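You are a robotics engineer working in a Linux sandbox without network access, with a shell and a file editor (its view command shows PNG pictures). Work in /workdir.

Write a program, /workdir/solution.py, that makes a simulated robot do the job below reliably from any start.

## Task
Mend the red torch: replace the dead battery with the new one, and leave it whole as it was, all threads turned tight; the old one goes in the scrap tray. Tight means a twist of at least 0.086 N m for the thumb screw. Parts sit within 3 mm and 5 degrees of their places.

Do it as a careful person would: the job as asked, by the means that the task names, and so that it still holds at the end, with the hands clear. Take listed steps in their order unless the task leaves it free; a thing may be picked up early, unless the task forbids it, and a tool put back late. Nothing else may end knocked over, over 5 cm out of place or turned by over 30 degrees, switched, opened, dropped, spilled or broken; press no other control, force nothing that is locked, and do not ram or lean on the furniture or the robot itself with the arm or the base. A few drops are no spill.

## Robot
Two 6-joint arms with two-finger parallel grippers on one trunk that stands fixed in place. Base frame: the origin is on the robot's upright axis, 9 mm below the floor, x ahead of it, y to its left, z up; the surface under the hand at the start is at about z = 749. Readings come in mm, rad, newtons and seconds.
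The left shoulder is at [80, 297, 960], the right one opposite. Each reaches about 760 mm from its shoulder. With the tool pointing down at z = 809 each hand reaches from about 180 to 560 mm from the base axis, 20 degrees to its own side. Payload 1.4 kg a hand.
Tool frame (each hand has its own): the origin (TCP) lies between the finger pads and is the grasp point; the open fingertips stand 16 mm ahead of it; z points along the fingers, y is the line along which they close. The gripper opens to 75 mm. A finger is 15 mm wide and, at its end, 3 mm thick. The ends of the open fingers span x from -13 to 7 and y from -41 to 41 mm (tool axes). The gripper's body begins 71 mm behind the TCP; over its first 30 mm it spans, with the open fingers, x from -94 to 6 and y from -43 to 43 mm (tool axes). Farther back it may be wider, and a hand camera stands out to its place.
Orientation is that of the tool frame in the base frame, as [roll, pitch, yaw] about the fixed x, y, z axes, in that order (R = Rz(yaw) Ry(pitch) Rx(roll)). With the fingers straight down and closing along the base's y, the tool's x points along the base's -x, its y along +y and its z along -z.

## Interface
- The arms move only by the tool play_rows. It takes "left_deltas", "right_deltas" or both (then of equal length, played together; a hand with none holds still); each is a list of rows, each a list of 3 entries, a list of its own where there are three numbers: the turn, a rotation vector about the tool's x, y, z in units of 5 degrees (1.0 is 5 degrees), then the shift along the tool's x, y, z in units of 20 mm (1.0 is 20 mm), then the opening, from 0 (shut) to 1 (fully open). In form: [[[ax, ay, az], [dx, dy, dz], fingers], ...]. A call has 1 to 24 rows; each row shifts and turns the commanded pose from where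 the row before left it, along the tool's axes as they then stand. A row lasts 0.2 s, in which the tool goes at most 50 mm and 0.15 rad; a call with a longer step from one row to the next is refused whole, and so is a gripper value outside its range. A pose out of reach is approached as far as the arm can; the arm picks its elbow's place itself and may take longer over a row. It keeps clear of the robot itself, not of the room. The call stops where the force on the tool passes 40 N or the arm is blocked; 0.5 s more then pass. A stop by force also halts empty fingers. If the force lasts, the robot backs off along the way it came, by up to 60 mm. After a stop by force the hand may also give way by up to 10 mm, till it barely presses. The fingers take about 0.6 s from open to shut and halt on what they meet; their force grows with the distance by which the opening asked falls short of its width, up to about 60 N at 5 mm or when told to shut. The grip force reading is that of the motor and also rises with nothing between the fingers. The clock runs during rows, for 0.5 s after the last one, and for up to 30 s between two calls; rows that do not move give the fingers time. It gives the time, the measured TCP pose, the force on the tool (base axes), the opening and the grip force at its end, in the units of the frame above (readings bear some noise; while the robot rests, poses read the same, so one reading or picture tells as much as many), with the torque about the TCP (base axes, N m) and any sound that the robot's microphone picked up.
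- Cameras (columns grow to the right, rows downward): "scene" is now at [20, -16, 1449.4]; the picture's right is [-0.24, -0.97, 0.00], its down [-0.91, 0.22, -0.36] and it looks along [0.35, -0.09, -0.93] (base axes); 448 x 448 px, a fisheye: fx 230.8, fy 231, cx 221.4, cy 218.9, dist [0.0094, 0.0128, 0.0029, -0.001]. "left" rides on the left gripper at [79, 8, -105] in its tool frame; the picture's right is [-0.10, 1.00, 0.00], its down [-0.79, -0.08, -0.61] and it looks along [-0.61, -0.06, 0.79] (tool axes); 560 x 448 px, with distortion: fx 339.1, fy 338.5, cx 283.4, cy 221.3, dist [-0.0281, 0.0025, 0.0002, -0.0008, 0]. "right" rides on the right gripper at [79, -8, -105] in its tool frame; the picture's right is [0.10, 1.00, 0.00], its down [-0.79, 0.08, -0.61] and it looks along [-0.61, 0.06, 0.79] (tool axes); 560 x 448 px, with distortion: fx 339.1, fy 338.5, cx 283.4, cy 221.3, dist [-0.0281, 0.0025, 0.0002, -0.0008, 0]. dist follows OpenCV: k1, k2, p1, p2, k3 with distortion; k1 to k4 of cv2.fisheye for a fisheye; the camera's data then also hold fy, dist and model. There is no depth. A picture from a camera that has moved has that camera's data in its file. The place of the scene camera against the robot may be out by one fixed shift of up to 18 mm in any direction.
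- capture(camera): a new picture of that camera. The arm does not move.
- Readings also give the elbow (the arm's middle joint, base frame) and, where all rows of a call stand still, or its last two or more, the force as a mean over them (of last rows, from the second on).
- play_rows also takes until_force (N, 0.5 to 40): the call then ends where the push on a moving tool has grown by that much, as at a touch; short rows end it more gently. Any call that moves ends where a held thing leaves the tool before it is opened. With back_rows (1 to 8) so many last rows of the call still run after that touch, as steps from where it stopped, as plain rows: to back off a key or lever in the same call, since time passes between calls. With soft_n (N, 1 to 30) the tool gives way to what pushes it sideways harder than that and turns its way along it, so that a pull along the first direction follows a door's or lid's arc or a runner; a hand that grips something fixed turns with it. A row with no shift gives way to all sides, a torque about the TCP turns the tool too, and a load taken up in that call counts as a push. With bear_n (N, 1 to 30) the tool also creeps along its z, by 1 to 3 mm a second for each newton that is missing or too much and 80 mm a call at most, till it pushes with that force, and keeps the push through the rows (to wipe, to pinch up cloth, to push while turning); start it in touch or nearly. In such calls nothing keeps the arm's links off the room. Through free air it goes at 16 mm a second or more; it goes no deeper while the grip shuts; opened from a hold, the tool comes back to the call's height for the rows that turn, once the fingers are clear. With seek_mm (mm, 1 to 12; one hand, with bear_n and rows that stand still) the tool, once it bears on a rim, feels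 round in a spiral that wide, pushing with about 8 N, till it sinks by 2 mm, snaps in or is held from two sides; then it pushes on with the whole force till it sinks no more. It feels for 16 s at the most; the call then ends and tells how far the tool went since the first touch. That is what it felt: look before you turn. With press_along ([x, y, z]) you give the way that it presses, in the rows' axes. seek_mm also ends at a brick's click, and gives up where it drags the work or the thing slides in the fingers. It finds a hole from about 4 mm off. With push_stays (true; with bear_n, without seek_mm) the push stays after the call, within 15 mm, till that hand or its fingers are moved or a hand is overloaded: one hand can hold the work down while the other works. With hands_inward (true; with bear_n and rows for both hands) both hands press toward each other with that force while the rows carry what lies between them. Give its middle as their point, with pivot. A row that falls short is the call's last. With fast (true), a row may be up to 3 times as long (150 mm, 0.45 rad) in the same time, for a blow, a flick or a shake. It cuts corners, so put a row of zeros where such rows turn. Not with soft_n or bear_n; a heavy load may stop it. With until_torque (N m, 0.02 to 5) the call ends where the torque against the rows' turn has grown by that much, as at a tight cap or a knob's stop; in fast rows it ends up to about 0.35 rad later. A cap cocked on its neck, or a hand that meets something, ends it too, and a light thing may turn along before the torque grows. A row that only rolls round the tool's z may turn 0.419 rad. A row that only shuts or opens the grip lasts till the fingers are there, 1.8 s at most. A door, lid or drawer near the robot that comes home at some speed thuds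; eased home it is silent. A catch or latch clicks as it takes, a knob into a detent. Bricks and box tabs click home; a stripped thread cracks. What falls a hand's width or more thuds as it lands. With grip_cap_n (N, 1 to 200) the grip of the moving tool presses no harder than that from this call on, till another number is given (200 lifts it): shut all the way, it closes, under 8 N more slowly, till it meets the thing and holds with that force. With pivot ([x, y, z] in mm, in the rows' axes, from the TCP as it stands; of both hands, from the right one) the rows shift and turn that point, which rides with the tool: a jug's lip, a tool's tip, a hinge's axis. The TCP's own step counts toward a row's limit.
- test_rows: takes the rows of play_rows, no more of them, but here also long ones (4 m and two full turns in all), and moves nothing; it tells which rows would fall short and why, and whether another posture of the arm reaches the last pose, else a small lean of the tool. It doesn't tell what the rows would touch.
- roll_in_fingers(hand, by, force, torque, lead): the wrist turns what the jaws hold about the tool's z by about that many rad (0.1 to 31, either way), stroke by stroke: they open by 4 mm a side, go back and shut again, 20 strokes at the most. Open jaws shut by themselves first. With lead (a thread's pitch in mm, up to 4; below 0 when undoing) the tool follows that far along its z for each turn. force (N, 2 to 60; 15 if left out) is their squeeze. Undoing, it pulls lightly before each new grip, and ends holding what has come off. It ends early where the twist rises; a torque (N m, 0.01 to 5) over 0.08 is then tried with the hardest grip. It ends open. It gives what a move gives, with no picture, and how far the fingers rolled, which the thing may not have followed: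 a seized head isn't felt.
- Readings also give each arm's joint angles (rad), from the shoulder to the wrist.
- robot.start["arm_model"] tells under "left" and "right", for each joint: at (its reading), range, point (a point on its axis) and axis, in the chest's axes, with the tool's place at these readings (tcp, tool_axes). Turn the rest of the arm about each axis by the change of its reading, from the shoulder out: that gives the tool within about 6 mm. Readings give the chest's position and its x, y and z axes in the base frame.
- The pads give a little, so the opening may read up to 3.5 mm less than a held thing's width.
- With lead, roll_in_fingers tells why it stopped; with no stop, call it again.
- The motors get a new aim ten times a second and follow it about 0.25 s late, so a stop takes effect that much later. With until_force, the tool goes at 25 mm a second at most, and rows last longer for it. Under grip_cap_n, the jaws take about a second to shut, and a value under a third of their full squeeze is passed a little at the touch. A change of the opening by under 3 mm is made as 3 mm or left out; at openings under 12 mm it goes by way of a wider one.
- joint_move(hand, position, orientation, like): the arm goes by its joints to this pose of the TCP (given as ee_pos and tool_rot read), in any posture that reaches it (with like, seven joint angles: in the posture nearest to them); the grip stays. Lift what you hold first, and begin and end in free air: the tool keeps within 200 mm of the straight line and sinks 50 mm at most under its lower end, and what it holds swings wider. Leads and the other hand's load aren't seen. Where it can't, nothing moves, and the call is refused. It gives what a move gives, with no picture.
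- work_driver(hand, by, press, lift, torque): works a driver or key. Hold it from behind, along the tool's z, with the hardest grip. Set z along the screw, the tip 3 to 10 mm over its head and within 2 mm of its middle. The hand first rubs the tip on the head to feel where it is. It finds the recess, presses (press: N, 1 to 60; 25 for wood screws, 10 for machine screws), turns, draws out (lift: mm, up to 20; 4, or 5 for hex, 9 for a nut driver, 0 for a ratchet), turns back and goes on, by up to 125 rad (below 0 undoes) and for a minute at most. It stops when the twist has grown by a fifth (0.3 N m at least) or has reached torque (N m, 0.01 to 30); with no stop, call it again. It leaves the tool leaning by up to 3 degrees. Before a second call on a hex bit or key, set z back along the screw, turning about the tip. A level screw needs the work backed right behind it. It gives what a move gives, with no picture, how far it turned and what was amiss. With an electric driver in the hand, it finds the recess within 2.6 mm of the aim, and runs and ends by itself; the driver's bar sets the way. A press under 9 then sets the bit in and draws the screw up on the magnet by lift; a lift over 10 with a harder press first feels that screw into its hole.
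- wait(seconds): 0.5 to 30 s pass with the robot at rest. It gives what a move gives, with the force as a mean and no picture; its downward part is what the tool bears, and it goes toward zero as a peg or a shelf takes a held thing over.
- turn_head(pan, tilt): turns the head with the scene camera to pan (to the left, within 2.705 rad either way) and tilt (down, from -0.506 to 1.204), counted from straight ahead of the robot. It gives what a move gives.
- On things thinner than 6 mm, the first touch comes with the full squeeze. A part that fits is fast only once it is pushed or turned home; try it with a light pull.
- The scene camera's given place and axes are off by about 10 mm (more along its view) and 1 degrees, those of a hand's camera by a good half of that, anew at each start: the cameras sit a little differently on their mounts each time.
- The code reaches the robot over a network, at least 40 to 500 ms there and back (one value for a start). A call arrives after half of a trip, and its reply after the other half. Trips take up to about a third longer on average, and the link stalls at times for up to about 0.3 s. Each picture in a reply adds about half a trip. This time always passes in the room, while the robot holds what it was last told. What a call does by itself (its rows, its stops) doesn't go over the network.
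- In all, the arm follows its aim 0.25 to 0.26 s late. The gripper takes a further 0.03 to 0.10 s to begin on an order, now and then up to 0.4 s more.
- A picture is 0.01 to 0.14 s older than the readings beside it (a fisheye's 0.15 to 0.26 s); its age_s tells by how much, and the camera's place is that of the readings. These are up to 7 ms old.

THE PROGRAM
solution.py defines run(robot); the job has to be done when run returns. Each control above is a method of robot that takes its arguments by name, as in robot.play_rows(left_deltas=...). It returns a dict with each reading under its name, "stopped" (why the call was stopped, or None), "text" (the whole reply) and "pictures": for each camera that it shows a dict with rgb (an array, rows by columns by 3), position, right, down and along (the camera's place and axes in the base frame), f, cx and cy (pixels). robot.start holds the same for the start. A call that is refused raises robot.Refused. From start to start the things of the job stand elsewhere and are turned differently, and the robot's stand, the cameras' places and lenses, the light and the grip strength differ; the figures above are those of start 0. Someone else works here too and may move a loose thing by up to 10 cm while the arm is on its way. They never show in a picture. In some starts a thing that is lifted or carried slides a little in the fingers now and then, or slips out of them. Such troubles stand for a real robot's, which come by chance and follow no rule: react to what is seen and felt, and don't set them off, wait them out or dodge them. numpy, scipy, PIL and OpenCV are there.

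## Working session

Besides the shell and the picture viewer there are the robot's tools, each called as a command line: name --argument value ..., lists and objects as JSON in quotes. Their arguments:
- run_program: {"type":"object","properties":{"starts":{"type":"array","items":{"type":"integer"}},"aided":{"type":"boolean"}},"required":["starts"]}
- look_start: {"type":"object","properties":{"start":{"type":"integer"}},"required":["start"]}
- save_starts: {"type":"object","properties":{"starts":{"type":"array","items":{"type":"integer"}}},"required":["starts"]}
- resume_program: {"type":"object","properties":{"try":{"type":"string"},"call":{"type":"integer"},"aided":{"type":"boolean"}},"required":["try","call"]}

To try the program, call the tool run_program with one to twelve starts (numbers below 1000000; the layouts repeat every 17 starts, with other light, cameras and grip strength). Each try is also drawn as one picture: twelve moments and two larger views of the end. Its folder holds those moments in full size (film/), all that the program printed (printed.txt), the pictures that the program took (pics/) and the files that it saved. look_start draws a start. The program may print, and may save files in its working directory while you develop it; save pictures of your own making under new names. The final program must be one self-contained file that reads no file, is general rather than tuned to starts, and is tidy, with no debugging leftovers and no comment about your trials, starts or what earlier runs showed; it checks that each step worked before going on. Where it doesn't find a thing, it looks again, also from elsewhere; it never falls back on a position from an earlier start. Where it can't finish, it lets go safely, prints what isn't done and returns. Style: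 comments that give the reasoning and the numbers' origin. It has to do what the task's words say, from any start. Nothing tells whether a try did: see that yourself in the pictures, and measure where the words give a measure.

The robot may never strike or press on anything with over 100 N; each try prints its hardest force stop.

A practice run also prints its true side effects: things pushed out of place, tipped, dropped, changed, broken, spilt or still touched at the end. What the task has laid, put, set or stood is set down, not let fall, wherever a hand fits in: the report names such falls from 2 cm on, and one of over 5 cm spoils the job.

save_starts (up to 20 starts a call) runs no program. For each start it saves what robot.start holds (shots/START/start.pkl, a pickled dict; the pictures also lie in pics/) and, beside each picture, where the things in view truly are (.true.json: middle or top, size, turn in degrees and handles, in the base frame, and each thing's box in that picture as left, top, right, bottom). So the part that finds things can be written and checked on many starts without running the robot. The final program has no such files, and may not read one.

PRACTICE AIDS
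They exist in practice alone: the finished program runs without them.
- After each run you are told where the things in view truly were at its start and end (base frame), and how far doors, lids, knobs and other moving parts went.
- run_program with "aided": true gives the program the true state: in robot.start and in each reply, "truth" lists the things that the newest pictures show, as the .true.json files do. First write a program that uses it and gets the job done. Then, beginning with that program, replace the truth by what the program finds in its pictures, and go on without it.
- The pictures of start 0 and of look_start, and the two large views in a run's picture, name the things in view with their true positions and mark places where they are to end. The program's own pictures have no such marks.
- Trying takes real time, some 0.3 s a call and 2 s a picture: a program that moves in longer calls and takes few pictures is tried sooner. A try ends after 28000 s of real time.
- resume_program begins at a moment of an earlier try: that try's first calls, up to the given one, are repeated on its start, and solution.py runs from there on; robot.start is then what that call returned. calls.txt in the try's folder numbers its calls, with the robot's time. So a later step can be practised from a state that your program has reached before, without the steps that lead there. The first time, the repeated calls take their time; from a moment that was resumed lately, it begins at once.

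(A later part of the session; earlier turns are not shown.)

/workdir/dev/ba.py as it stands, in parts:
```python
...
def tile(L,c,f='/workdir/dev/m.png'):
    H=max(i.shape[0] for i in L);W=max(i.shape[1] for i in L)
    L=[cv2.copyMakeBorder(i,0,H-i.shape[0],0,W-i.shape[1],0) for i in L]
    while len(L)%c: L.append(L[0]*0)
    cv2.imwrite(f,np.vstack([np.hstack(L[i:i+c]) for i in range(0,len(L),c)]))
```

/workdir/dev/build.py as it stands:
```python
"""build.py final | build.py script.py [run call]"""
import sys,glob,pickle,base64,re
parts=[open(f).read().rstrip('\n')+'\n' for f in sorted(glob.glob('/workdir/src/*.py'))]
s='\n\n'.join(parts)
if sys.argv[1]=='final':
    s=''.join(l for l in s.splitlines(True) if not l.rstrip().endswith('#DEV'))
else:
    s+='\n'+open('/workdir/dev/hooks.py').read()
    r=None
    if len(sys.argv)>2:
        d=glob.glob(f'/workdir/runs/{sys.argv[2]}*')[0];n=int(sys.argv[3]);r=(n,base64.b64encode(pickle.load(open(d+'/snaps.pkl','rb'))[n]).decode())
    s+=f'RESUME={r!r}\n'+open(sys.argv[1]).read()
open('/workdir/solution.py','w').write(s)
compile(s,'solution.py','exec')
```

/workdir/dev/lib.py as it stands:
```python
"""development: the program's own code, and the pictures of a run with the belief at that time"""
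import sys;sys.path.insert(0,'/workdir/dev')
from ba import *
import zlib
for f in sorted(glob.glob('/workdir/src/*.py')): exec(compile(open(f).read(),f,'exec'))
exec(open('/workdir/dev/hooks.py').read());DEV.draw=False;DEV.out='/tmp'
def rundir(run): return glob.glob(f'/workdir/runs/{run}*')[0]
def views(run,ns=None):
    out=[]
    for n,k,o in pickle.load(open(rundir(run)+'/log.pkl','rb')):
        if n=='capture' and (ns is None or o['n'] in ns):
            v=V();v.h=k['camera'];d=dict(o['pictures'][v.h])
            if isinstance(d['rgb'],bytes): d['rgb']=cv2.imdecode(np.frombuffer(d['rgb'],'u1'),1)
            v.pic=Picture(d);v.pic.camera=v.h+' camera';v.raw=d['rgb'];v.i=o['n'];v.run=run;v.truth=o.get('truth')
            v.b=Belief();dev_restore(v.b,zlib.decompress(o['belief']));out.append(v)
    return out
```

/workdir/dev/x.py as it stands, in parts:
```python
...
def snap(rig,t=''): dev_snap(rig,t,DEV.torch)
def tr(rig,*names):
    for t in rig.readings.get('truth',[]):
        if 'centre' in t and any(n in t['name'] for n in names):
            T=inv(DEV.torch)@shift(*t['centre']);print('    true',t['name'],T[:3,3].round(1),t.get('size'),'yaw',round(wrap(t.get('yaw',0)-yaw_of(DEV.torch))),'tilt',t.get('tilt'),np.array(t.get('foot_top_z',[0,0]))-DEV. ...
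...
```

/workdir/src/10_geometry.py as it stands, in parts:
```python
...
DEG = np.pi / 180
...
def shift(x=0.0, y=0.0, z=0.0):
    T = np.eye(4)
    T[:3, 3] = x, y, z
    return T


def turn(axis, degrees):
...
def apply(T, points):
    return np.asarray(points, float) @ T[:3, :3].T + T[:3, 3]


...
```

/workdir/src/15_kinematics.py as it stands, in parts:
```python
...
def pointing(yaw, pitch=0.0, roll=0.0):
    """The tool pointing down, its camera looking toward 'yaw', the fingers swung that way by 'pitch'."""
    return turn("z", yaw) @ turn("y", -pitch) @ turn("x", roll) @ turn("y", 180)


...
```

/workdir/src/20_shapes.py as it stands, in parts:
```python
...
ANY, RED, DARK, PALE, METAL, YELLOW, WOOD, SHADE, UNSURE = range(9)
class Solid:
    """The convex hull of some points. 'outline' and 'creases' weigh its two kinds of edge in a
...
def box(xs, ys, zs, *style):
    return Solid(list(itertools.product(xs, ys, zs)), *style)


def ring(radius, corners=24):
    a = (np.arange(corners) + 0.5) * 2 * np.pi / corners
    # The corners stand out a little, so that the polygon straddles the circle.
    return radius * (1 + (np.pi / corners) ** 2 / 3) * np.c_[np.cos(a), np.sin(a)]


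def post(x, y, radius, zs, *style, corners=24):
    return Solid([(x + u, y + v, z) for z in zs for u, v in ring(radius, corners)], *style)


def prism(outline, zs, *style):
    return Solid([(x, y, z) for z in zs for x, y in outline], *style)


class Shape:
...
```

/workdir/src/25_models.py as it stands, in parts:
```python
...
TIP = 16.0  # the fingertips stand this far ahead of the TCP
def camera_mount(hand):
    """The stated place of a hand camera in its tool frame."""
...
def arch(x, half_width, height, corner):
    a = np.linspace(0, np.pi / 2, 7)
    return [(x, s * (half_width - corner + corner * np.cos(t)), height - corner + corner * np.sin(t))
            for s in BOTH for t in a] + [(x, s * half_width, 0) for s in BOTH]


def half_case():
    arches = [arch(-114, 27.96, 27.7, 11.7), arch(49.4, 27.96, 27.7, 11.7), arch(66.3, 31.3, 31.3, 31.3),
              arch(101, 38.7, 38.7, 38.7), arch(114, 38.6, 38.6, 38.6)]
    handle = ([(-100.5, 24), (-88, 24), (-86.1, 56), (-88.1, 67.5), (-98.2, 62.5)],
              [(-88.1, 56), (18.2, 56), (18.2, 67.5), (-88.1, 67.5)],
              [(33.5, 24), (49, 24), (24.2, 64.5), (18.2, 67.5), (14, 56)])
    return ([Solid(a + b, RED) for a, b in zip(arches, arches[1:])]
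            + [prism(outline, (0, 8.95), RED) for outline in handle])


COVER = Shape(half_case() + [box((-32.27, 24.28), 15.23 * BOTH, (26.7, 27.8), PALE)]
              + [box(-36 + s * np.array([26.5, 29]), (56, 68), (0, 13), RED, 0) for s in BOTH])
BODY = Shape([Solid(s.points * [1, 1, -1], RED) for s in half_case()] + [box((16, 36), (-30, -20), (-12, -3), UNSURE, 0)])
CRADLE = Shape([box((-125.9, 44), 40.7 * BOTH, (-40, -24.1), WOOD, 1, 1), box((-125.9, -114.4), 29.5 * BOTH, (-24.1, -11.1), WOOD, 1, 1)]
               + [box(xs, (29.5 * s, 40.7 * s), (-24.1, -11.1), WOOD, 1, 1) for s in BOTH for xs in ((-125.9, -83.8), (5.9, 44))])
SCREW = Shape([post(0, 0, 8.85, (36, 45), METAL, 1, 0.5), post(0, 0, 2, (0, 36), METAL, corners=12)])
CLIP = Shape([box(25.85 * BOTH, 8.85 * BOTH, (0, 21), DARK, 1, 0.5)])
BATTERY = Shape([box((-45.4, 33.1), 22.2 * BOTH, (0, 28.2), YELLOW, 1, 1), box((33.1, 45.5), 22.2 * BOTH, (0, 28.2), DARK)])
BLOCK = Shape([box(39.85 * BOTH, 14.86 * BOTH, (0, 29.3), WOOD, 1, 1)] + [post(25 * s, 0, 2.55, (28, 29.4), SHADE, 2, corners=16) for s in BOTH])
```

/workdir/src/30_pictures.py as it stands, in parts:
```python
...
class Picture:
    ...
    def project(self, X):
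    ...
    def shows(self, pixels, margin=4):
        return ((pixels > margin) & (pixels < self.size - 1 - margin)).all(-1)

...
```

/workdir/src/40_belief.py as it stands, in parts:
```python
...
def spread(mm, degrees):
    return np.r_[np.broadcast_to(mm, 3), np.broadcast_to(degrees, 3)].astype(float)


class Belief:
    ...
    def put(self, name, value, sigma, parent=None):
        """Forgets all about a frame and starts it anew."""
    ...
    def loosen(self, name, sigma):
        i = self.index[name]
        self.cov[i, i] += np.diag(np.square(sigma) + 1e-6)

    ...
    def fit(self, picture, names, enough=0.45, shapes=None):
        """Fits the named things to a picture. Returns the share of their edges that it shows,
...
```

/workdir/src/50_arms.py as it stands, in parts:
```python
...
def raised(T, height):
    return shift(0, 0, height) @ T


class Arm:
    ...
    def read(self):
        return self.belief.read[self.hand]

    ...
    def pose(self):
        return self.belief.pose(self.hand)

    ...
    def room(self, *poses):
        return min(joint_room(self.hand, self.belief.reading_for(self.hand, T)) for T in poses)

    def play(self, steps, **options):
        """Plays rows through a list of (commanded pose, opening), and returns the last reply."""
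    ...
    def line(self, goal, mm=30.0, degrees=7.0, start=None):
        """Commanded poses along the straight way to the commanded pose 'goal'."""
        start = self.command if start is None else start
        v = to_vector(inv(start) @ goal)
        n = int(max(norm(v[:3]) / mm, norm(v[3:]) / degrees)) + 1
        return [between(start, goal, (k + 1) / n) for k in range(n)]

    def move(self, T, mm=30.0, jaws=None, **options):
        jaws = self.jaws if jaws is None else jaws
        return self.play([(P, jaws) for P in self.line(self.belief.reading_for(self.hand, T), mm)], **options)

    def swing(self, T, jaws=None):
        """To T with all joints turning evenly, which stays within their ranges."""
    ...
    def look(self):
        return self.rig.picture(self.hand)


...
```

View /workdir/dev/m.png

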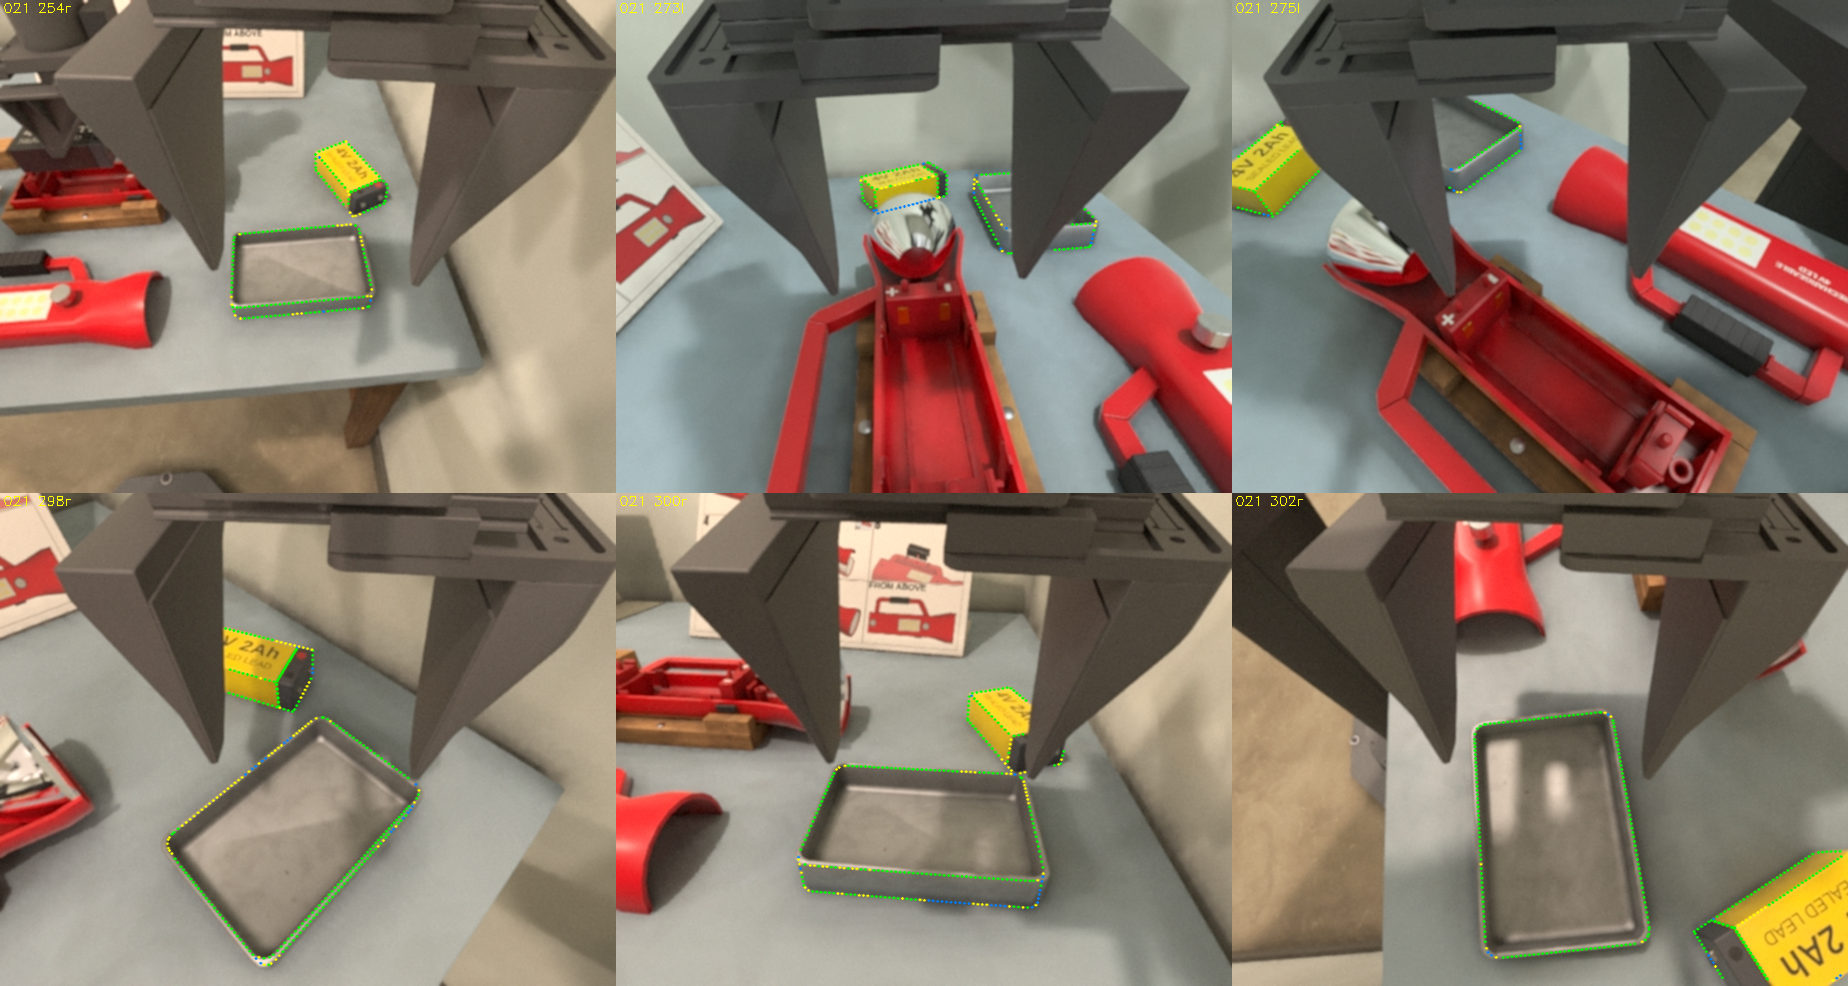

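```bash
cd /workdir && python3 - <<'EOF'
s=open('src/25_models.py').read()
i=s.index("def half_case():")
s=s[:i]+'''def half_case():
    arches = [arch(-114, 27.9, 27.7, 11.7), arch(49.6, 27.9, 27.7, 11.7), arch(66.4, 31.1, 31.1, 31.1),
              arch(98.5, 38.6, 38.6, 38.6), arch(113.5, 38.8, 38.8, 38.8)]
    handle = ([(-100.5, 24), (-88.2, 24), (-86.1, 56), (-88.1, 67.6), (-98.5, 62.5)],
              [(-88.1, 56), (18.2, 56), (18.2, 67.6), (-88.1, 67.6)],
              [(33.3, 24), (48.7, 24), (24.3, 64.5), (18.2, 67.6), (13.8, 56)])
    return ([Solid(a + b, RED) for a, b in zip(arches, arches[1:])]
            + [prism(outline, (1.5, 9.2), RED) for outline in handle])


def battery_shape(colour, *extra):
    return Shape([box((-45.6, 33), 21.8 * BOTH, (0, 28.5), colour, 1, 1), box((33, 45.6), 21.8 * BOTH, (0, 28.5), DARK),
                  *extra])


COVER = Shape(half_case() + [box((-32.3, 24.3), 15.2 * BOTH, (26.7, 27.8), PALE)]  # the window
              + [box(-36 + s * np.array([26.5, 29]), (56, 68), (0, 13), RED, 0) for s in BOTH])
BODY = Shape([Solid(s.points * [1, 1, -1], RED) for s in half_case()]
             + [box((16, 36), (-30, -20), (-12, -3), UNSURE, 0)])  # the switch
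OPEN_BODY = Shape(BODY.solids + [
    Solid([(x, u, v) for x, r in ((60, 17), (80, 29), (100, 36), (114, 37)) for u, v in ring(r, 12)],
          UNSURE, 0),  # the reflector mirrors whatever is near
    box((-95.3, -81), 14 * BOTH, (-1, 12.5), RED, 0),  # the keeper's pillar and its two cheeks
    box((-95.3, -81), (11.5, 14), (12, 16.5), UNSURE, 0), box((-95.3, -81), (-11.5, -14), (12, 16.5), UNSURE, 0),
    box((14.3, 26.9), 21.2 * BOTH, (-1, 12.4), RED, 1, 1),  # the bulkhead with its white + and -
    box((17.1, 24.3), (16.3, 18.4), (12, 12.6), PALE), box((19.6, 21.7), (13.8, 21), (12, 12.6), PALE),
    box((17.3, 23.9), (-16.3, -13), (12, 12.6), PALE)])
CRADLE = Shape([box((-125.9, 44), 40.7 * BOTH, (0, 15.9), WOOD, 1, 1),
                box((-125.9, -114.4), 29.5 * BOTH, (15.9, 28.9), WOOD, 1, 1)]
               + [box(xs, (29.5 * s, 40.7 * s), (15.9, 28.9), WOOD, 1, 1)
                  for s in BOTH for xs in ((-125.9, -83.8), (5.9, 44))])
BLOCK = Shape([box(39.85 * BOTH, 14.86 * BOTH, (0, 29.3), WOOD, 1, 1)]
              + [post(25 * s, 0, 2.55, (28, 29.4), SHADE, 2, corners=16) for s in BOTH])
SCREW = Shape([post(0, 0, 8.85, (36, 45), METAL, 1, 0.5), post(0, 0, 2, (0, 36), METAL, corners=12)])
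CLIP = Shape([box(25.85 * BOTH, 8.85 * BOTH, (0, 21), DARK, 1, 0.5)])
LAMP = Shape([box(26.5 * BOTH, 17 * BOTH, (0, 8.2), PALE, 1, 1)]
             + [post(20.5, 10 * s, 2.13, (7, 8.3), SHADE, 2, corners=16) for s in BOTH])
KEEPER = Shape([box(18.1 * BOTH, 11 * BOTH, (0, 9.2), DARK, 1, 0.5), post(-11.3, 0, 2.8, (8, 9.3), UNSURE, 0, corners=12)])
BATTERY = battery_shape(YELLOW)
DEAD_BATTERY = battery_shape(DARK, box((26, 47), (0, 23), (24, 31), UNSURE, 0))  # a crust on one terminal
TRAY = Shape([prism([(u + 59 * np.sign(u), v + 36.5 * np.sign(v)) for u, v in ring(7, 16)], (0, 24.6), METAL, 1, 1)])
'''
open('src/25_models.py','w').write(s)
EOF
cat dev/x0.py > dev/x.py; cat >> dev/x.py <<'EOF'
def main(rig,b,L,R):
    def add(n,s,T,sig,par): b.put(n,T,sig,par);b.shape[n]=s
    b.value['cradle']=np.eye(4);b.shape['body']=OPEN_BODY;b.loosen('body',spread([2,1,.1],[.5,.1,.5]))
    flat=spread([2,2,.1],[.1,.1,2])
    add('new',BATTERY,shift(265,-1.5)@turn('z',-67),flat,'table');add('tray',TRAY,shift(195,-126),flat,'table')
    add('lamp',LAMP,shift(-195.4,21.2)@turn('z',-1.5),flat,'table');add('keeper',KEEPER,shift(-197.5,-39.5),flat,'table')
    add('dead',DEAD_BATTERY,shift(-268.7,22.6)@turn('z',90),flat,'table')
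    print(list(b.shape),b.parent)
    tb=lambda x,y,z,*a: b.pose('table')@shift(x,y,z)@pointing(*a)@shift(0,0,-TIP)
    pic=R.look();b.fit(pic,['tray']);b.fit(pic,['new'])
    L.swing(tb(-60,0,110,0));L.move(tb(-60,0,90,0),5)
    T=b.pose('table')
    for ax in range(3):
        for d in [1]*5+[-1]*7:
            L.play([(shift(*(T[:3,ax]*d))@L.command,L.jaws)])
    c=L.command
    for k in range(4):
        L.play([(shift(*(a*np.array([1,1,1])))@c,L.jaws) for a in (6,6,-5,-5,4,4,-3,-3,2,2,-1,-1,0)])
    for k in range(3): L.play([(c,L.jaws)]*3)
    snap(rig,'steps')
    az=76;u=np.array([np.cos(az*DEG),np.sin(az*DEG)]);c=b.value['new'][:2,3]
    H=lambda d,h: b.pose('table')@shift(*(c-u*d),28.5+h)@pointing(az,58)@turn('z',90)@shift(0,0,-TIP)
    print(R.room(H(10,0)),R.room(H(110,0)))
    R.swing(H(40,80),0);b.fit(R.look(),['new']);R.move(H(10,10));b.fit(R.look(),['new']);R.move(H(10,-30),6);R.look();tr(rig,'new')
    for d in (30,50,70):
        R.move(H(d,-30),5);R.look();tr(rig,'new','tray')
    R.move(H(60,30),10);R.look();tr(rig,'new','tray')
EOF
python3 dev/build.py dev/x.py 021 302
```

```text
(no output)
```

resume_program --try "runs/021_start0" --call 302 --aided true

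```text
start 0: the program ran to its end; ended at 572 s after 61 calls; force stops 0; side effects: none; picture: runs/022_start0/film.png
truly, at the start (base frame, mm): new battery middle [600.0, -52.0, 764.0], turned -117.0 degrees; case cover middle [442.0, 164.0, 809.0], turned -51.0 degrees; grip clip middle [456.0, 222.0, 793.0], turned -51.0 degrees; thumb screw middle [366.0, 234.0, 808.0], turned -51.0 degrees; scrap tray top [459.0, -76.0, 753.0], turned -51.0 degrees; torch body middle [442.0, 164.0, 786.0], turned -51.0 degrees; scrap tray middle [459.0, -76.0, 762.0], turned -51.0 degrees; leaflet middle [694.0, 335.0, 882.0], turned -57.0 degrees; brown mailer right lid wing middle [196.0, 575.0, 751.0], turned to 0.0 degrees (shut 90.0, open 0.0)
truly, at the end (base frame, mm): new battery middle [596.0, -53.0, 764.0], turned -118.0 degrees; side lamp middle [323.0, 319.0, 754.0], turned -52.0 degrees; case cover middle [287.0, 112.0, 769.0], turned -51.0 degrees; battery keeper middle [275.0, 282.0, 755.0], turned -50.0 degrees; grip clip middle [302.0, 169.0, 760.0], turned -51.0 degrees; thumb screw middle [302.0, 72.0, 772.0], turned 5.0 degrees; dead battery middle [279.0, 378.0, 764.0], turned 40.0 degrees; scrap tray top [455.0, -76.0, 753.0], turned -52.0 degrees; scrap tray middle [455.0, -76.0, 762.0], turned -52.0 degrees; torch body middle [442.0, 165.0, 786.0], turned -51.0 degrees; leaflet middle [694.0, 335.0, 882.0], turned -57.0 degrees; brown mailer right lid wing middle [196.0, 575.0, 751.0], turned to 0.0 degrees (shut 90.0, open 0.0)
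truly, parts that move: brown mailer right lid wing turns from 90 (shut) to 0 (open) degrees: 0 at the start, 0 to 0 on the way, 0 at the end; brown mailer right back ear turns from 90 (shut) to 0 (open) degrees: 0 at the start, 0 to 0 on the way, 0 at the end; brown mailer back wall turns from 90 (shut) to 0 (open) degrees: -0 at the start, -0 to -0 on the way, -0 at the end; brown mailer lid turns from 90 (shut) to 0 (open) degrees: -0 at the start, -0 to -0 on the way, -0 at the end; brown mailer tuck flap turns from 90 (shut) to 0 (open) degrees: -0 at the start, -0 to -0 on the way, -0 at the end; brown mailer front wall turns from 90 (shut) to 0 (open) degrees: 0 at the start, 0 to 0 on the way, 0 at the end
.00 -0.03 0.06] o69.6 g0.1 
344 t544/61 L13  p[-64.2 -1.4 101.4] r[-0.1 -0.2 -0.2] lag[-2.1 0.6 -2.6] F[0 0 1] M[-0.01 -0.02 -0.03] o69.6 g0.0 
345 t547/62 L13  p[-63.7 -1.6 102.2] r[-0.1 -0.2 -0.2] lag[-1.7 0.4 -1.8] F[-0 -0 -1] M[0.01 0.02 -0.02] o69.6 g0.1 
346 t548/63 L3  p[-63.7 -1.6 102.2] r[-0.1 -0.1 -0.2] lag[-1.7 0.4 -1.8] F[1 1 0] M[-0.03 -0.02 0.05] o69.6 g0.1 
347 t550/63 L3  p[-63.7 -1.6 102.2] r[-0.1 -0.1 -0.2] lag[-1.7 0.4 -1.8] F[1 1 -0] M[-0.05 -0.03 -0.01] o69.6 g0.1 
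348 t551/64 L3  p[-63.7 -1.6 102.2] r[-0.1 -0.1 -0.2] lag[-1.7 0.4 -1.8] F[-0 -1 1] M[-0.04 -0.07 -0.01] o69.6 g0.1 
== SNAP 348 steps
30.918013282753478 32.08976141290984
349 t557/66 R24  p[232.1 -61.1 70.3] r[7.4 21.2 41.4] lag[2.9 -7.2 -6.4] F[-2 -3 -0] M[0.04 -0.02 -0.06] o0.0 g45.8 
350 t558/67 R5  p[256.8 -58.6 112.6] r[-14.1 0.4 56.6] lag[2.7 -6.1 -4.4] F[2 7 -5] M[-0.00 -0.05 -0.04] o0.0 g45.9 
   fit r 0.92 z3.4 new 0.92/195 [ 3.9  3.   0.6  0.7 -0.1 -0.4]
352 t560/68 R3  p[266.1 -32.5 46.0] r[-14.2 0.2 57.3] lag[4.5 -8.8 -1.1] F[-2 -6 4] M[-0.10 0.05 -0.02] o0.0 g46.4 
   fit r 0.93 z1.6 new 0.93/207 [ 0.1  0.7 -0.4  0.3  0.2 -0. ]
354 t563/70 R7  p[269.0 -16.2 36.7] r[-14.3 0.2 62.8] lag[7.7 7.9 29.9] F[-1 -2 5] M[0.14 -0.02 -0.02] o0.0 g46.0 
    true new battery [267.5   6.4  15. ] [94.0, 44.0, 30.0] yaw -66 tilt 0 [ 0. 30.]
356 t565/72 R5  p[265.6 -31.7 36.9] r[-14.5 0.4 64.1] lag[9.2 12.0 30.1] F[0 2 3] M[0.10 -0.03 -0.02] o0.0 g46.2 
    true new battery [267.    4.2  15. ] [94.0, 44.0, 30.0] yaw -66 tilt 0 [ 0. 30.]
    true scrap tray [ 197.2 -123.3   13. ] [135.0, 90.0, 25.0] yaw 0 tilt 0 [ 0. 25.]
358 t567/73 R5  p[260.3 -49.4 36.8] r[-14.5 0.3 64.1] lag[8.8 13.7 30.0] F[1 3 2] M[0.12 -0.04 -0.02] o0.0 g45.9 
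    true new battery [265.6  -2.4  15. ] [94.0, 44.0, 30.0] yaw -67 tilt 0 [ 0. 30.]
    true scrap tray [ 197.2 -123.3   13. ] [135.0, 90.0, 25.0] yaw 0 tilt 0 [ 0. 25.]
360 t569/75 R5  p[252.5 -76.6 27.4] r[-14.4 0.3 62.3] lag[5.8 5.6 20.4] F[-1 -1 3] M[-0.13 -0.03 -0.06] o0.0 g46.2 
    true new battery [265.6  -2.4  15. ] [94.0, 44.0, 30.0] yaw -67 tilt 0 [ 0. 30.]
    true scrap tray [ 196.6 -124.1   13. ] [135.0, 90.0, 25.0] yaw 0 tilt 0 [ 0. 25.]
362 t572/77 R7  p[251.9 -79.0 61.4] r[-14.4 0.1 57.1] lag[2.7 -7.0 -5.6] F[1 3 -4] M[0.09 -0.03 0.05] o0.0 g46.2 
    true new battery [265.6  -2.4  15. ] [94.0, 44.0, 30.0] yaw -67 tilt 0 [ 0. 30.]
    true scrap tray [ 194.7 -126.4   13. ] [135.0, 90.0, 25.0] yaw -1 tilt 0 [ 0. 25.]
== SNAP 363 end
```

```bash
cd /workdir && sed -n 2,48p runs/022_start0/printed.txt | cut -c1-95; python3 dev/pics.py 022 353 355 359 361 -c 4 -s 0.8
```

```text
   fit r 0.97 z1.6 tray 0.97/171 [ 2.5  2.1 -0.9  0.   0.1  0.2]
   fit r 0.97 z1.5 new 0.97/199 [-0.1  2.3  0.4  0.2 -0.1  0.1]
304 t497/41 L23  p[-62.7 0.6 124.0] r[0.1 0.0 -0.1] lag[-2.7 0.7 -2.4] F[-6 -3 -1] M[-0.08 -0.0
305 t499/42 L5  p[-60.7 0.7 106.0] r[-0.0 0.2 -0.0] lag[-0.7 0.7 0.0] F[0 0 2] M[-0.02 -0.01 0.
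306 t500/42 L1  p[-60.2 0.3 105.6] r[-0.0 0.1 -0.1] lag[-1.2 0.3 -0.4] F[-2 -1 0] M[0.01 0.00 -
307 t501/43 L1  p[-58.8 0.3 105.0] r[-0.1 0.1 -0.1] lag[-0.8 0.3 -1.0] F[-1 -1 -0] M[-0.04 0.01
308 t502/43 L1  p[-58.2 0.6 105.2] r[-0.1 0.2 0.0] lag[-1.2 0.6 -0.8] F[-2 -0 0] M[-0.01 -0.03 
309 t503/44 L1  p[-57.2 1.3 104.7] r[-0.1 0.2 0.0] lag[-1.2 1.3 -1.3] F[-2 -1 -1] M[-0.01 -0.06
310 t504/44 L1  p[-56.7 0.3 105.4] r[-0.1 0.1 -0.1] lag[-1.7 0.2 -0.6] F[-2 0 -0] M[-0.02 -0.02
311 t505/44 L1  p[-56.8 -0.0 105.1] r[-0.2 0.1 -0.1] lag[-0.8 -0.1 -0.9] F[-5 -1 -0] M[0.00 -0.
312 t506/45 L1  p[-57.0 0.7 105.2] r[-0.1 0.1 -0.1] lag[0.0 0.6 -0.8] F[1 0 0] M[-0.03 -0.00 -0
313 t507/45 L1  p[-58.9 -0.4 104.0] r[-0.1 -0.1 -0.2] lag[-0.9 -0.4 -2.0] F[1 -0 0] M[-0.01 -0.
314 t508/46 L1  p[-59.8 -0.1 104.7] r[-0.0 -0.1 -0.2] lag[-0.8 -0.1 -1.3] F[2 1 -1] M[-0.03 0.0
315 t509/46 L1  p[-61.0 -0.2 104.1] r[-0.0 -0.1 -0.3] lag[-1.0 -0.2 -1.9] F[0 0 0] M[0.00 -0.01
316 t510/46 L1  p[-61.2 0.1 104.4] r[-0.0 -0.2 -0.2] lag[-0.2 0.1 -1.6] F[2 1 -0] M[-0.01 -0.01
317 t511/47 L1  p[-62.2 -0.5 104.0] r[-0.0 -0.3 -0.3] lag[-0.2 -0.5 -2.0] F[2 0 -0] M[-0.07 -0.
318 t512/47 L1  p[-62.5 -0.1 104.0] r[-0.0 -0.3 -0.3] lag[-0.5 -1.1 -2.0] F[2 0 0] M[-0.05 -0.0
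319 t512/48 L1  p[-63.5 1.1 104.0] r[-0.0 -0.3 -0.3] lag[-1.5 -0.9 -2.0] F[0 1 -1] M[-0.04 -0.0
320 t514/48 L1  p[-64.2 2.5 104.2] r[-0.0 -0.3 -0.3] lag[-2.2 -0.4 -1.8] F[5 2 -1] M[0.03 -0.06
321 t514/49 L1  p[-63.1 3.4 104.6] r[-0.1 -0.2 -0.2] lag[-1.1 -0.5 -1.4] F[-5 -4 1] M[0.00 -0.0
322 t515/49 L1  p[-63.6 5.4 105.5] r[-0.0 -0.1 -0.1] lag[-1.6 0.5 -0.5] F[-1 0 -1] M[0.01 -0.02
323 t516/49 L1  p[-63.5 4.6 105.4] r[-0.1 -0.1 -0.1] lag[-1.5 0.7 -0.6] F[3 2 0] M[0.01 0.02 -0
324 t517/50 L1  p[-63.2 4.4 105.2] r[-0.1 -0.1 -0.2] lag[-1.2 1.5 -0.8] F[-0 1 0] M[-0.01 -0.04
325 t518/50 L1  p[-63.6 3.5 104.4] r[-0.1 -0.2 -0.2] lag[-1.6 1.6 -1.6] F[1 2 1] M[-0.02 0.02 -
326 t519/51 L1  p[-63.4 2.8 104.6] r[-0.2 -0.2 -0.2] lag[-1.4 1.9 -1.4] F[1 0 0] M[-0.01 -0.02 
327 t520/51 L1  p[-63.7 1.5 103.8] r[-0.2 -0.3 -0.3] lag[-1.7 1.6 -2.2] F[1 2 1] M[-0.06 -0.04 
328 t521/51 L1  p[-63.1 0.1 103.6] r[-0.2 -0.3 -0.3] lag[-1.1 1.2 -2.4] F[1 1 1] M[-0.03 0.01 -
329 t522/52 L1  p[-63.6 -1.3 103.1] r[-0.2 -0.3 -0.3] lag[-1.6 0.7 -2.9] F[2 1 -0] M[-0.03 -0.0
330 t523/52 L1  p[-64.0 -1.4 103.5] r[-0.2 -0.4 -0.3] lag[-2.0 0.7 -3.5] F[0 1 -1] M[0.01 0.01 
331 t524/53 L1  p[-64.1 -1.5 103.5] r[-0.2 -0.4 -0.3] lag[-2.1 0.5 -4.5] F[1 0 -0] M[-0.02 -0.0
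332 t525/53 L1  p[-64.9 -1.5 104.1] r[-0.2 -0.5 -0.4] lag[-2.9 0.5 -4.9] F[-0 1 -1] M[-0.01 -0.
333 t526/53 L1  p[-64.1 -1.5 106.6] r[-0.2 -0.3 -0.3] lag[-2.1 0.5 -3.4] F[4 3 -2] M[-0.01 -0.0
334 t527/54 L1  p[-64.6 -1.2 108.2] r[-0.1 -0.4 -0.4] lag[-2.6 0.8 -2.8] F[2 2 -2] M[-0.01 -0.0
335 t528/54 L1  p[-64.1 -1.4 107.9] r[-0.2 -0.4 -0.3] lag[-2.1 0.6 -2.1] F[2 2 -0] M[-0.06 0.02
336 t529/55 L1  p[-64.1 -0.8 107.7] r[-0.1 -0.3 -0.3] lag[-2.1 1.3 -1.3] F[1 1 0] M[-0.02 -0.04
337 t530/55 L1  p[-63.7 -0.6 107.0] r[-0.1 -0.2 -0.2] lag[-1.7 1.5 -1.0] F[2 1 -0] M[0.00 0.00 
338 t531/55 L1  p[-63.8 -0.4 106.5] r[-0.1 -0.1 -0.2] lag[-1.8 1.7 -0.5] F[0 -0 -1] M[-0.00 -0.
339 t532/56 L1  p[-63.1 -0.5 105.6] r[-0.2 0.0 -0.1] lag[-1.1 1.5 -0.4] F[0 1 1] M[-0.02 -0.01 
340 t533/56 L1  p[-62.3 -0.2 105.6] r[-0.2 0.2 -0.0] lag[-0.2 1.8 0.6] F[-0 -0 1] M[-0.03 -0.02
341 t534/57 L1  p[-62.8 0.5 104.8] r[-0.1 0.2 -0.0] lag[-0.8 2.5 0.8] F[1 -1 -0] M[-0.03 -0.01 
342 t537/58 L13  p[-63.9 -2.3 102.3] r[-0.1 -0.1 -0.2] lag[-1.8 -0.2 -1.7] F[0 -1 -0] M[-0.00 0
343 t540/59 L13  p[-62.5 -1.2 103.6] r[0.1 -0.1 -0.2] lag[-0.5 0.9 -0.4] F[-4 -4 0] M[0.00 -0.0
344 t544/61 L13  p[-64.2 -1.4 101.4] r[-0.1 -0.2 -0.2] lag[-2.1 0.6 -2.6] F[0 0 1] M[-0.01 -0.0
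345 t547/62 L13  p[-63.7 -1.6 102.2] r[-0.1 -0.2 -0.2] lag[-1.7 0.4 -1.8] F[-0 -0 -1] M[0.01 0.
346 t548/63 L3  p[-63.7 -1.6 102.2] r[-0.1 -0.1 -0.2] lag[-1.7 0.4 -1.8] F[1 1 0] M[-0.03 -0.02
347 t550/63 L3  p[-63.7 -1.6 102.2] r[-0.1 -0.1 -0.2] lag[-1.7 0.4 -1.8] F[1 1 -0] M[-0.05 -0.0
348 t551/64 L3  p[-63.7 -1.6 102.2] r[-0.1 -0.1 -0.2] lag[-1.7 0.4 -1.8] F[-0 -1 1] M[-0.04 -0.
```

View /workdir/dev/m.png

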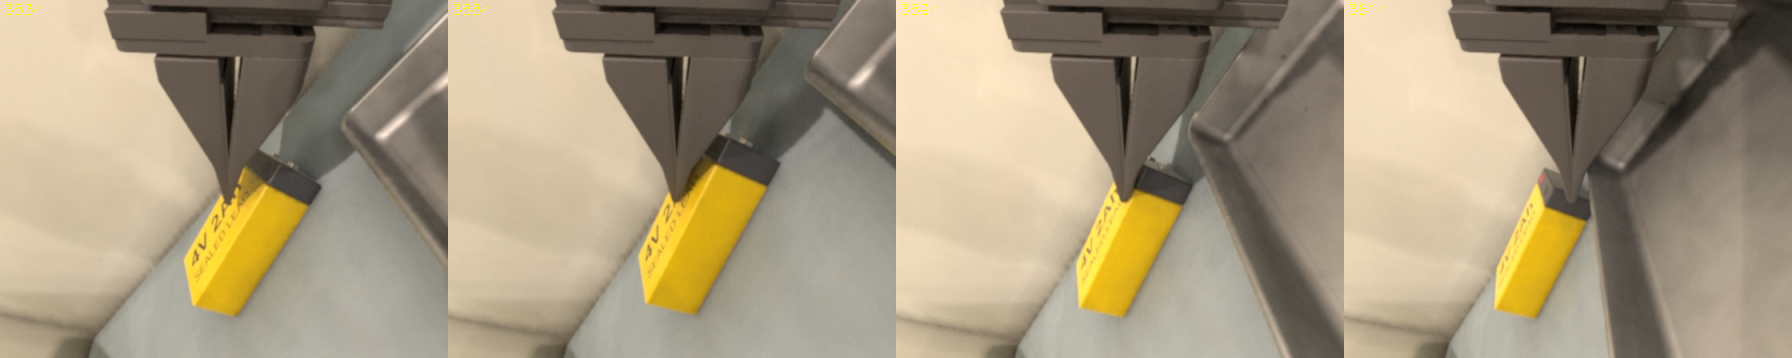

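```bash
cd /workdir && cat dev/x0.py > dev/x.py; cat >> dev/x.py <<'EOF'
def main(rig,b,L,R):
    tb=lambda x,y,z,*a: b.pose('table')@shift(x,y,z)@pointing(*a)@shift(0,0,-TIP)
    R.move(raised(R.pose,80));R.swing(tb(30,-200,170,105,35),75)
    for a in ((-40,0,100,10),(-40,0,100,100),(-40,0,100,-75),(0,0,100,20,45)):
        L.swing(tb(*a),75);b.fit(L.look(),['cradle']);b.fit(R.look(),['cradle']);R.look()
EOF
python3 dev/build.py dev/x.py 022 363
```

```text
(no output)
```

resume_program --try "runs/022_start0" --call 363 --aided true

```text
start 0: the program ran to its end; ended at 596 s after 18 calls; force stops 0; side effects: none; picture: runs/023_start0/film.png
truly, at the start (base frame, mm): new battery middle [600.0, -52.0, 764.0], turned -117.0 degrees; case cover middle [442.0, 164.0, 809.0], turned -51.0 degrees; grip clip middle [456.0, 222.0, 793.0], turned -51.0 degrees; thumb screw middle [366.0, 234.0, 808.0], turned -51.0 degrees; scrap tray top [459.0, -76.0, 753.0], turned -51.0 degrees; torch body middle [442.0, 164.0, 786.0], turned -51.0 degrees; scrap tray middle [459.0, -76.0, 762.0], turned -51.0 degrees; leaflet middle [694.0, 335.0, 882.0], turned -57.0 degrees; brown mailer right lid wing middle [196.0, 575.0, 751.0], turned to 0.0 degrees (shut 90.0, open 0.0)
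truly, at the end (base frame, mm): new battery middle [596.0, -53.0, 764.0], turned -118.0 degrees; side lamp middle [323.0, 319.0, 754.0], turned -52.0 degrees; case cover middle [287.0, 112.0, 769.0], turned -51.0 degrees; battery keeper middle [275.0, 282.0, 755.0], turned -50.0 degrees; grip clip middle [302.0, 169.0, 760.0], turned -51.0 degrees; thumb screw middle [210.0, 182.0, 772.0], turned 113.0 degrees; thumb screw middle [302.0, 72.0, 772.0], turned 5.0 degrees; dead battery middle [279.0, 378.0, 764.0], turned 40.0 degrees; scrap tray top [455.0, -76.0, 753.0], turned -52.0 degrees; torch body middle [442.0, 165.0, 786.0], turned -51.0 degrees; scrap tray middle [455.0, -76.0, 762.0], turned -52.0 degrees; leaflet middle [694.0, 335.0, 882.0], turned -57.0 degrees; brown mailer right inner wall middle [126.0, 402.0, 751.0], turned to -0.0 degrees (shut 90.0, open 0.0)
truly, parts that move: brown mailer right lid wing turns from 90 (shut) to 0 (open) degrees: 0 at the start, 0 to 0 on the way, 0 at the end; brown mailer back wall turns from 90 (shut) to 0 (open) degrees: -0 at the start, -0 to -0 on the way, -0 at the end; brown mailer lid turns from 90 (shut) to 0 (open) degrees: -0 at the start, -0 to -0 on the way, -0 at the end; brown mailer tuck flap turns from 90 (shut) to 0 (open) degrees: -0 at the start, -0 to -0 on the way, -0 at the end; brown mailer front wall turns from 90 (shut) to 0 (open) degrees: 0 at the start, 0 to 0 on the way, 0 at the end; brown mailer right inner wall turns from 90 (shut) to 0 (open) degrees: -0 at the start, -0 to -0 on the way, -0 at the end; brown mailer right back ear turns from 90 (shut) to 0 (open) degrees: 0 at the start, 0 to 0 on the way, 0 at the end
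364 t574/36 R3  p[254.1 -82.5 136.4] r[-14.8 0.3 55.8] lag[2.2 -3.5 -5.0] F[-1 -0 -3] M[0.09 -0.01 -0.05] o0.0 g45.8 
365 t578/38 R16  p[36.5 -211.7 179.2] r[104.1 33.9 0.4] lag[4.1 -2.9 -3.9] F[-2 4 1] M[0.09 -0.02 -0.04] o75.0 g0.0 
366 t579/38 L2  p[-42.2 1.3 116.7] r[9.8 -0.0 -0.2] lag[-2.2 1.3 0.6] F[-3 -1 -1] M[0.04 -0.03 -0.02] o74.8 g0.1 
   fit l 0.92 z1.2 cradle 0.92/229 [ 0.5 -0.7  0.2 -0.1 -0.1 -0.1]
   fit r 0.91 z1.1 cradle 0.91/183 [ 1.3  0.4 -0.3  0.  -0.  -0.2]
370 t583/41 L12  p[-41.5 0.5 113.9] r[99.6 -0.4 0.3] lag[-1.9 0.2 -2.2] F[-2 -1 -1] M[-0.04 0.05 0.04] o74.8 g0.0 
   fit l 0.95 z0.8 cradle 0.95/256 [-0.1  0.2  0.1  0.   0.1  0.1]
   fit r 0.85 z0.4 cradle 0.85/186 [ 0.1  0.  -0.   0.   0.  -0. ]
374 t590/45 L24  p[-42.5 2.4 115.0] r[-74.7 0.1 -0.5] lag[-2.5 2.5 -1.1] F[-4 -3 -1] M[0.02 -0.04 0.05] o74.8 g0.1 
   fit l 0.81 z0.9 cradle 0.81/237 [ 0.4 -0.1 -0.3 -0.  -0.1 -0.1]
   fit r 0.80 z0.5 cradle 0.80/186 [ 0.1  0.  -0.1 -0.   0.  -0. ]
378 t595/49 L15  p[-10.3 -4.1 108.5] r[19.7 44.6 0.3] lag[0.2 -0.5 -2.7] F[-2 -1 0] M[-0.03 0.05 -0.10] o74.8 g0.0 
   fit l 0.86 z2.2 cradle 0.86/113 [-0.7 -0.9 -1.3 -0.2  0.2  0.1]
   fit r 0.88 z0.3 cradle 0.88/188 [ 0.1  0.   0.   0.   0.  -0. ]
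== SNAP 381 end
```

```bash
cd /workdir && cat > dev/hand.py <<'EOF'
from lib import *
def wire(v,im,s,shape,T,col):
    X=apply(T,shape.points)
    for i,j,*_ in shape.edges:
        if min(X[i,2],X[j,2])>10:
            a,c=((v.pic.project(X[[i,j]])+.5)*s*16).astype(int);cv2.line(im,tuple(a),tuple(c),col,1,cv2.LINE_AA,4)
if __name__=='__main__':
  L=[]
  M=camera_mount('left')
  S=Shape([Solid(apply(M,box(21*BOTH-9,21*BOTH,(-23,3),DARK).points),DARK),box((-94,6),43*BOTH,(-71,-101),DARK),post(-44,0,30,(-101,-195),DARK,corners=8)])
  for v in [v for v in views('023') if v.h=='right'][1::2]:
    s=1.7;im=cv2.resize((255*(v.raw[...,::-1]/255.)**.5).astype('u1'),None,fx=s,fy=s,interpolation=cv2.INTER_CUBIC)
    wire(v,im,s,S,v.b.pose('left','right camera'),(0,255,0));L.append(im[::-1,::-1][:560])
  tile(L,2)
EOF
cd dev; python3 hand.py
```

```text
(no output)
```

View /workdir/dev/m.png

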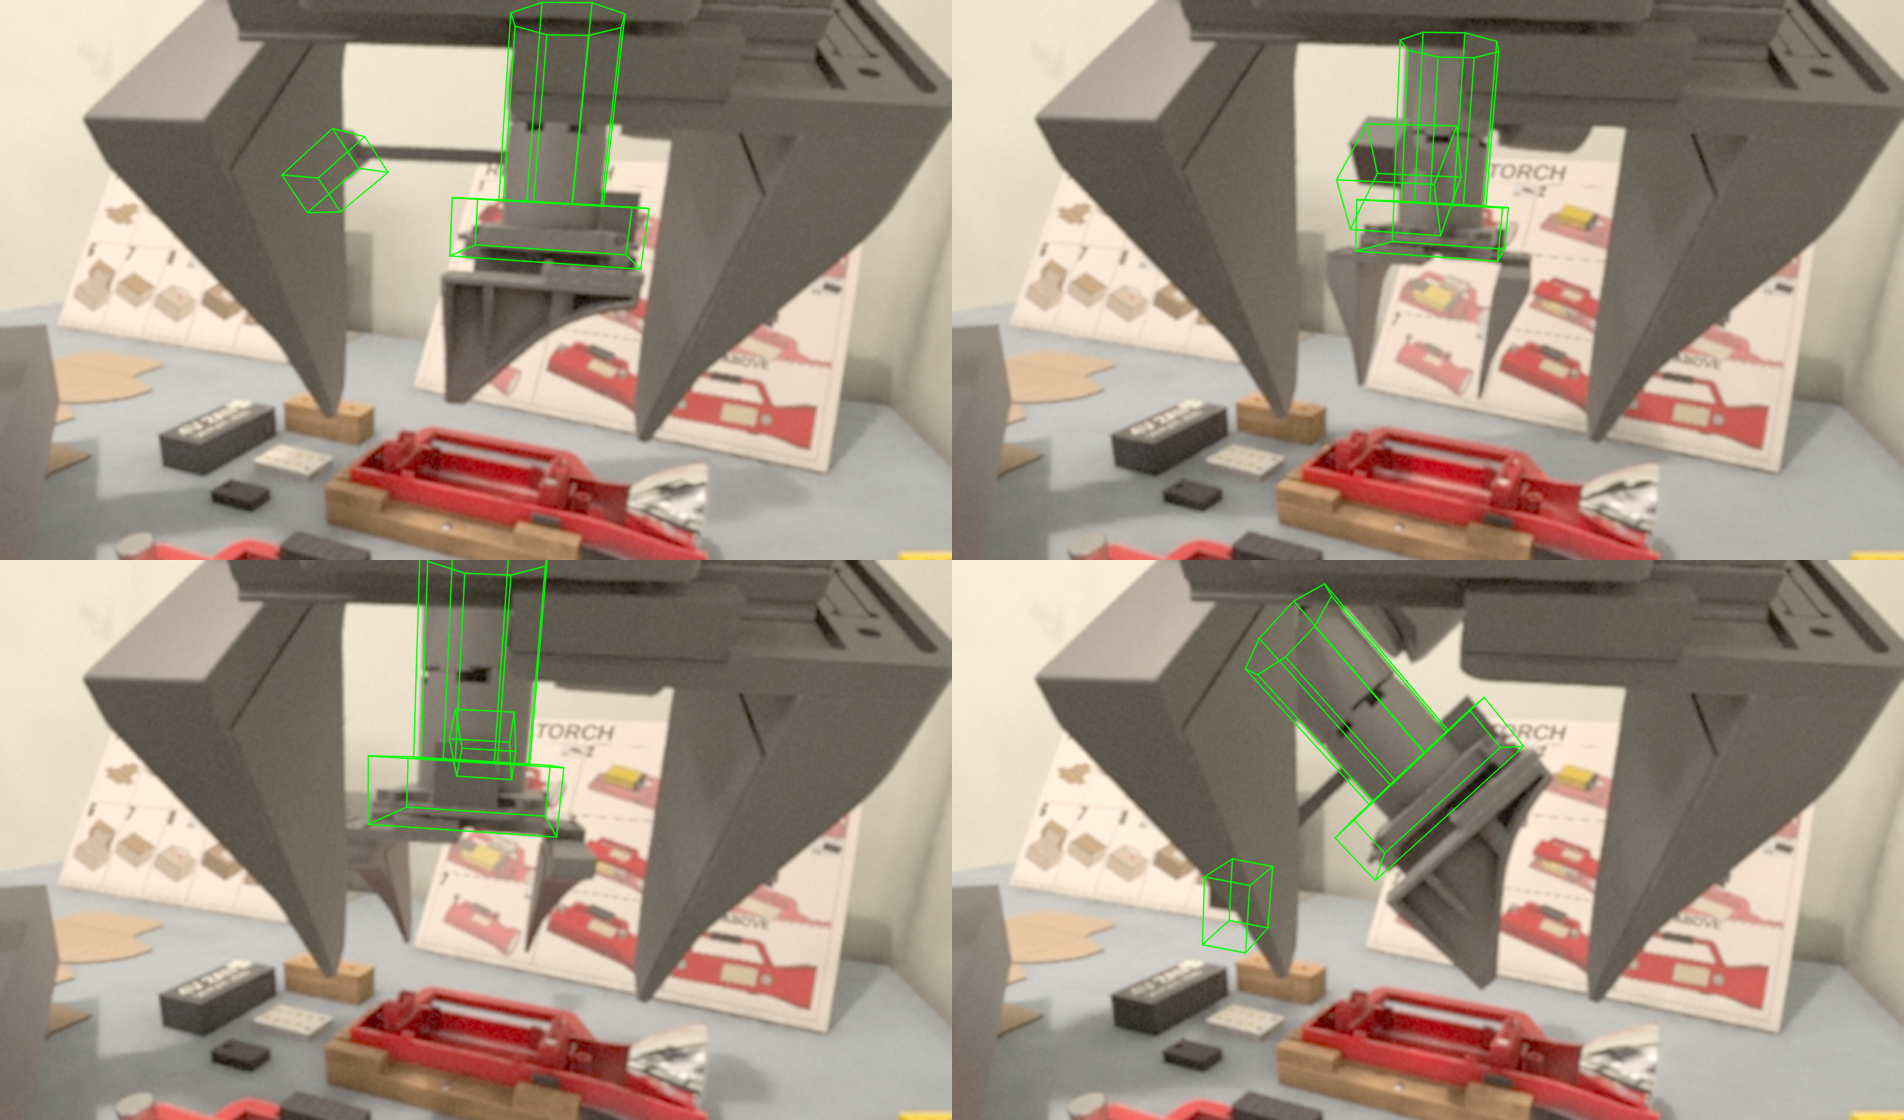

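```bash
cd /workdir/dev && cat > hand2.py <<'EOF'
from hand import *
VS=[v for v in views('023') if v.h=='right'][1::2]+[v for v in views('020') if v.h=='right'][2:3]+views('021',[254])
L=[]
for v in VS:
    M=v.b.value['left camera'];S=Shape([Solid(apply(M,box(17*BOTH,12*BOTH,(-26,-2),DARK).points),DARK)])
    s=4;im=cv2.resize((255*(v.raw[...,::-1]/255.)**.5).astype('u1'),None,fx=s,fy=s,interpolation=cv2.INTER_CUBIC)
    T=v.b.pose('left','right camera');wire(v,im,s,S,T,(0,255,0));c=(v.pic.project(apply(T,M[:3,3]))*s).astype(int)
    if v.pic.shows(c/s,-20): L.append(cv2.getRectSubPix(im,(450,450),tuple(map(float,c)))[::-1,::-1])
tile(L,4)
EOF
python3 hand2.py
```

```text
(no output)
```

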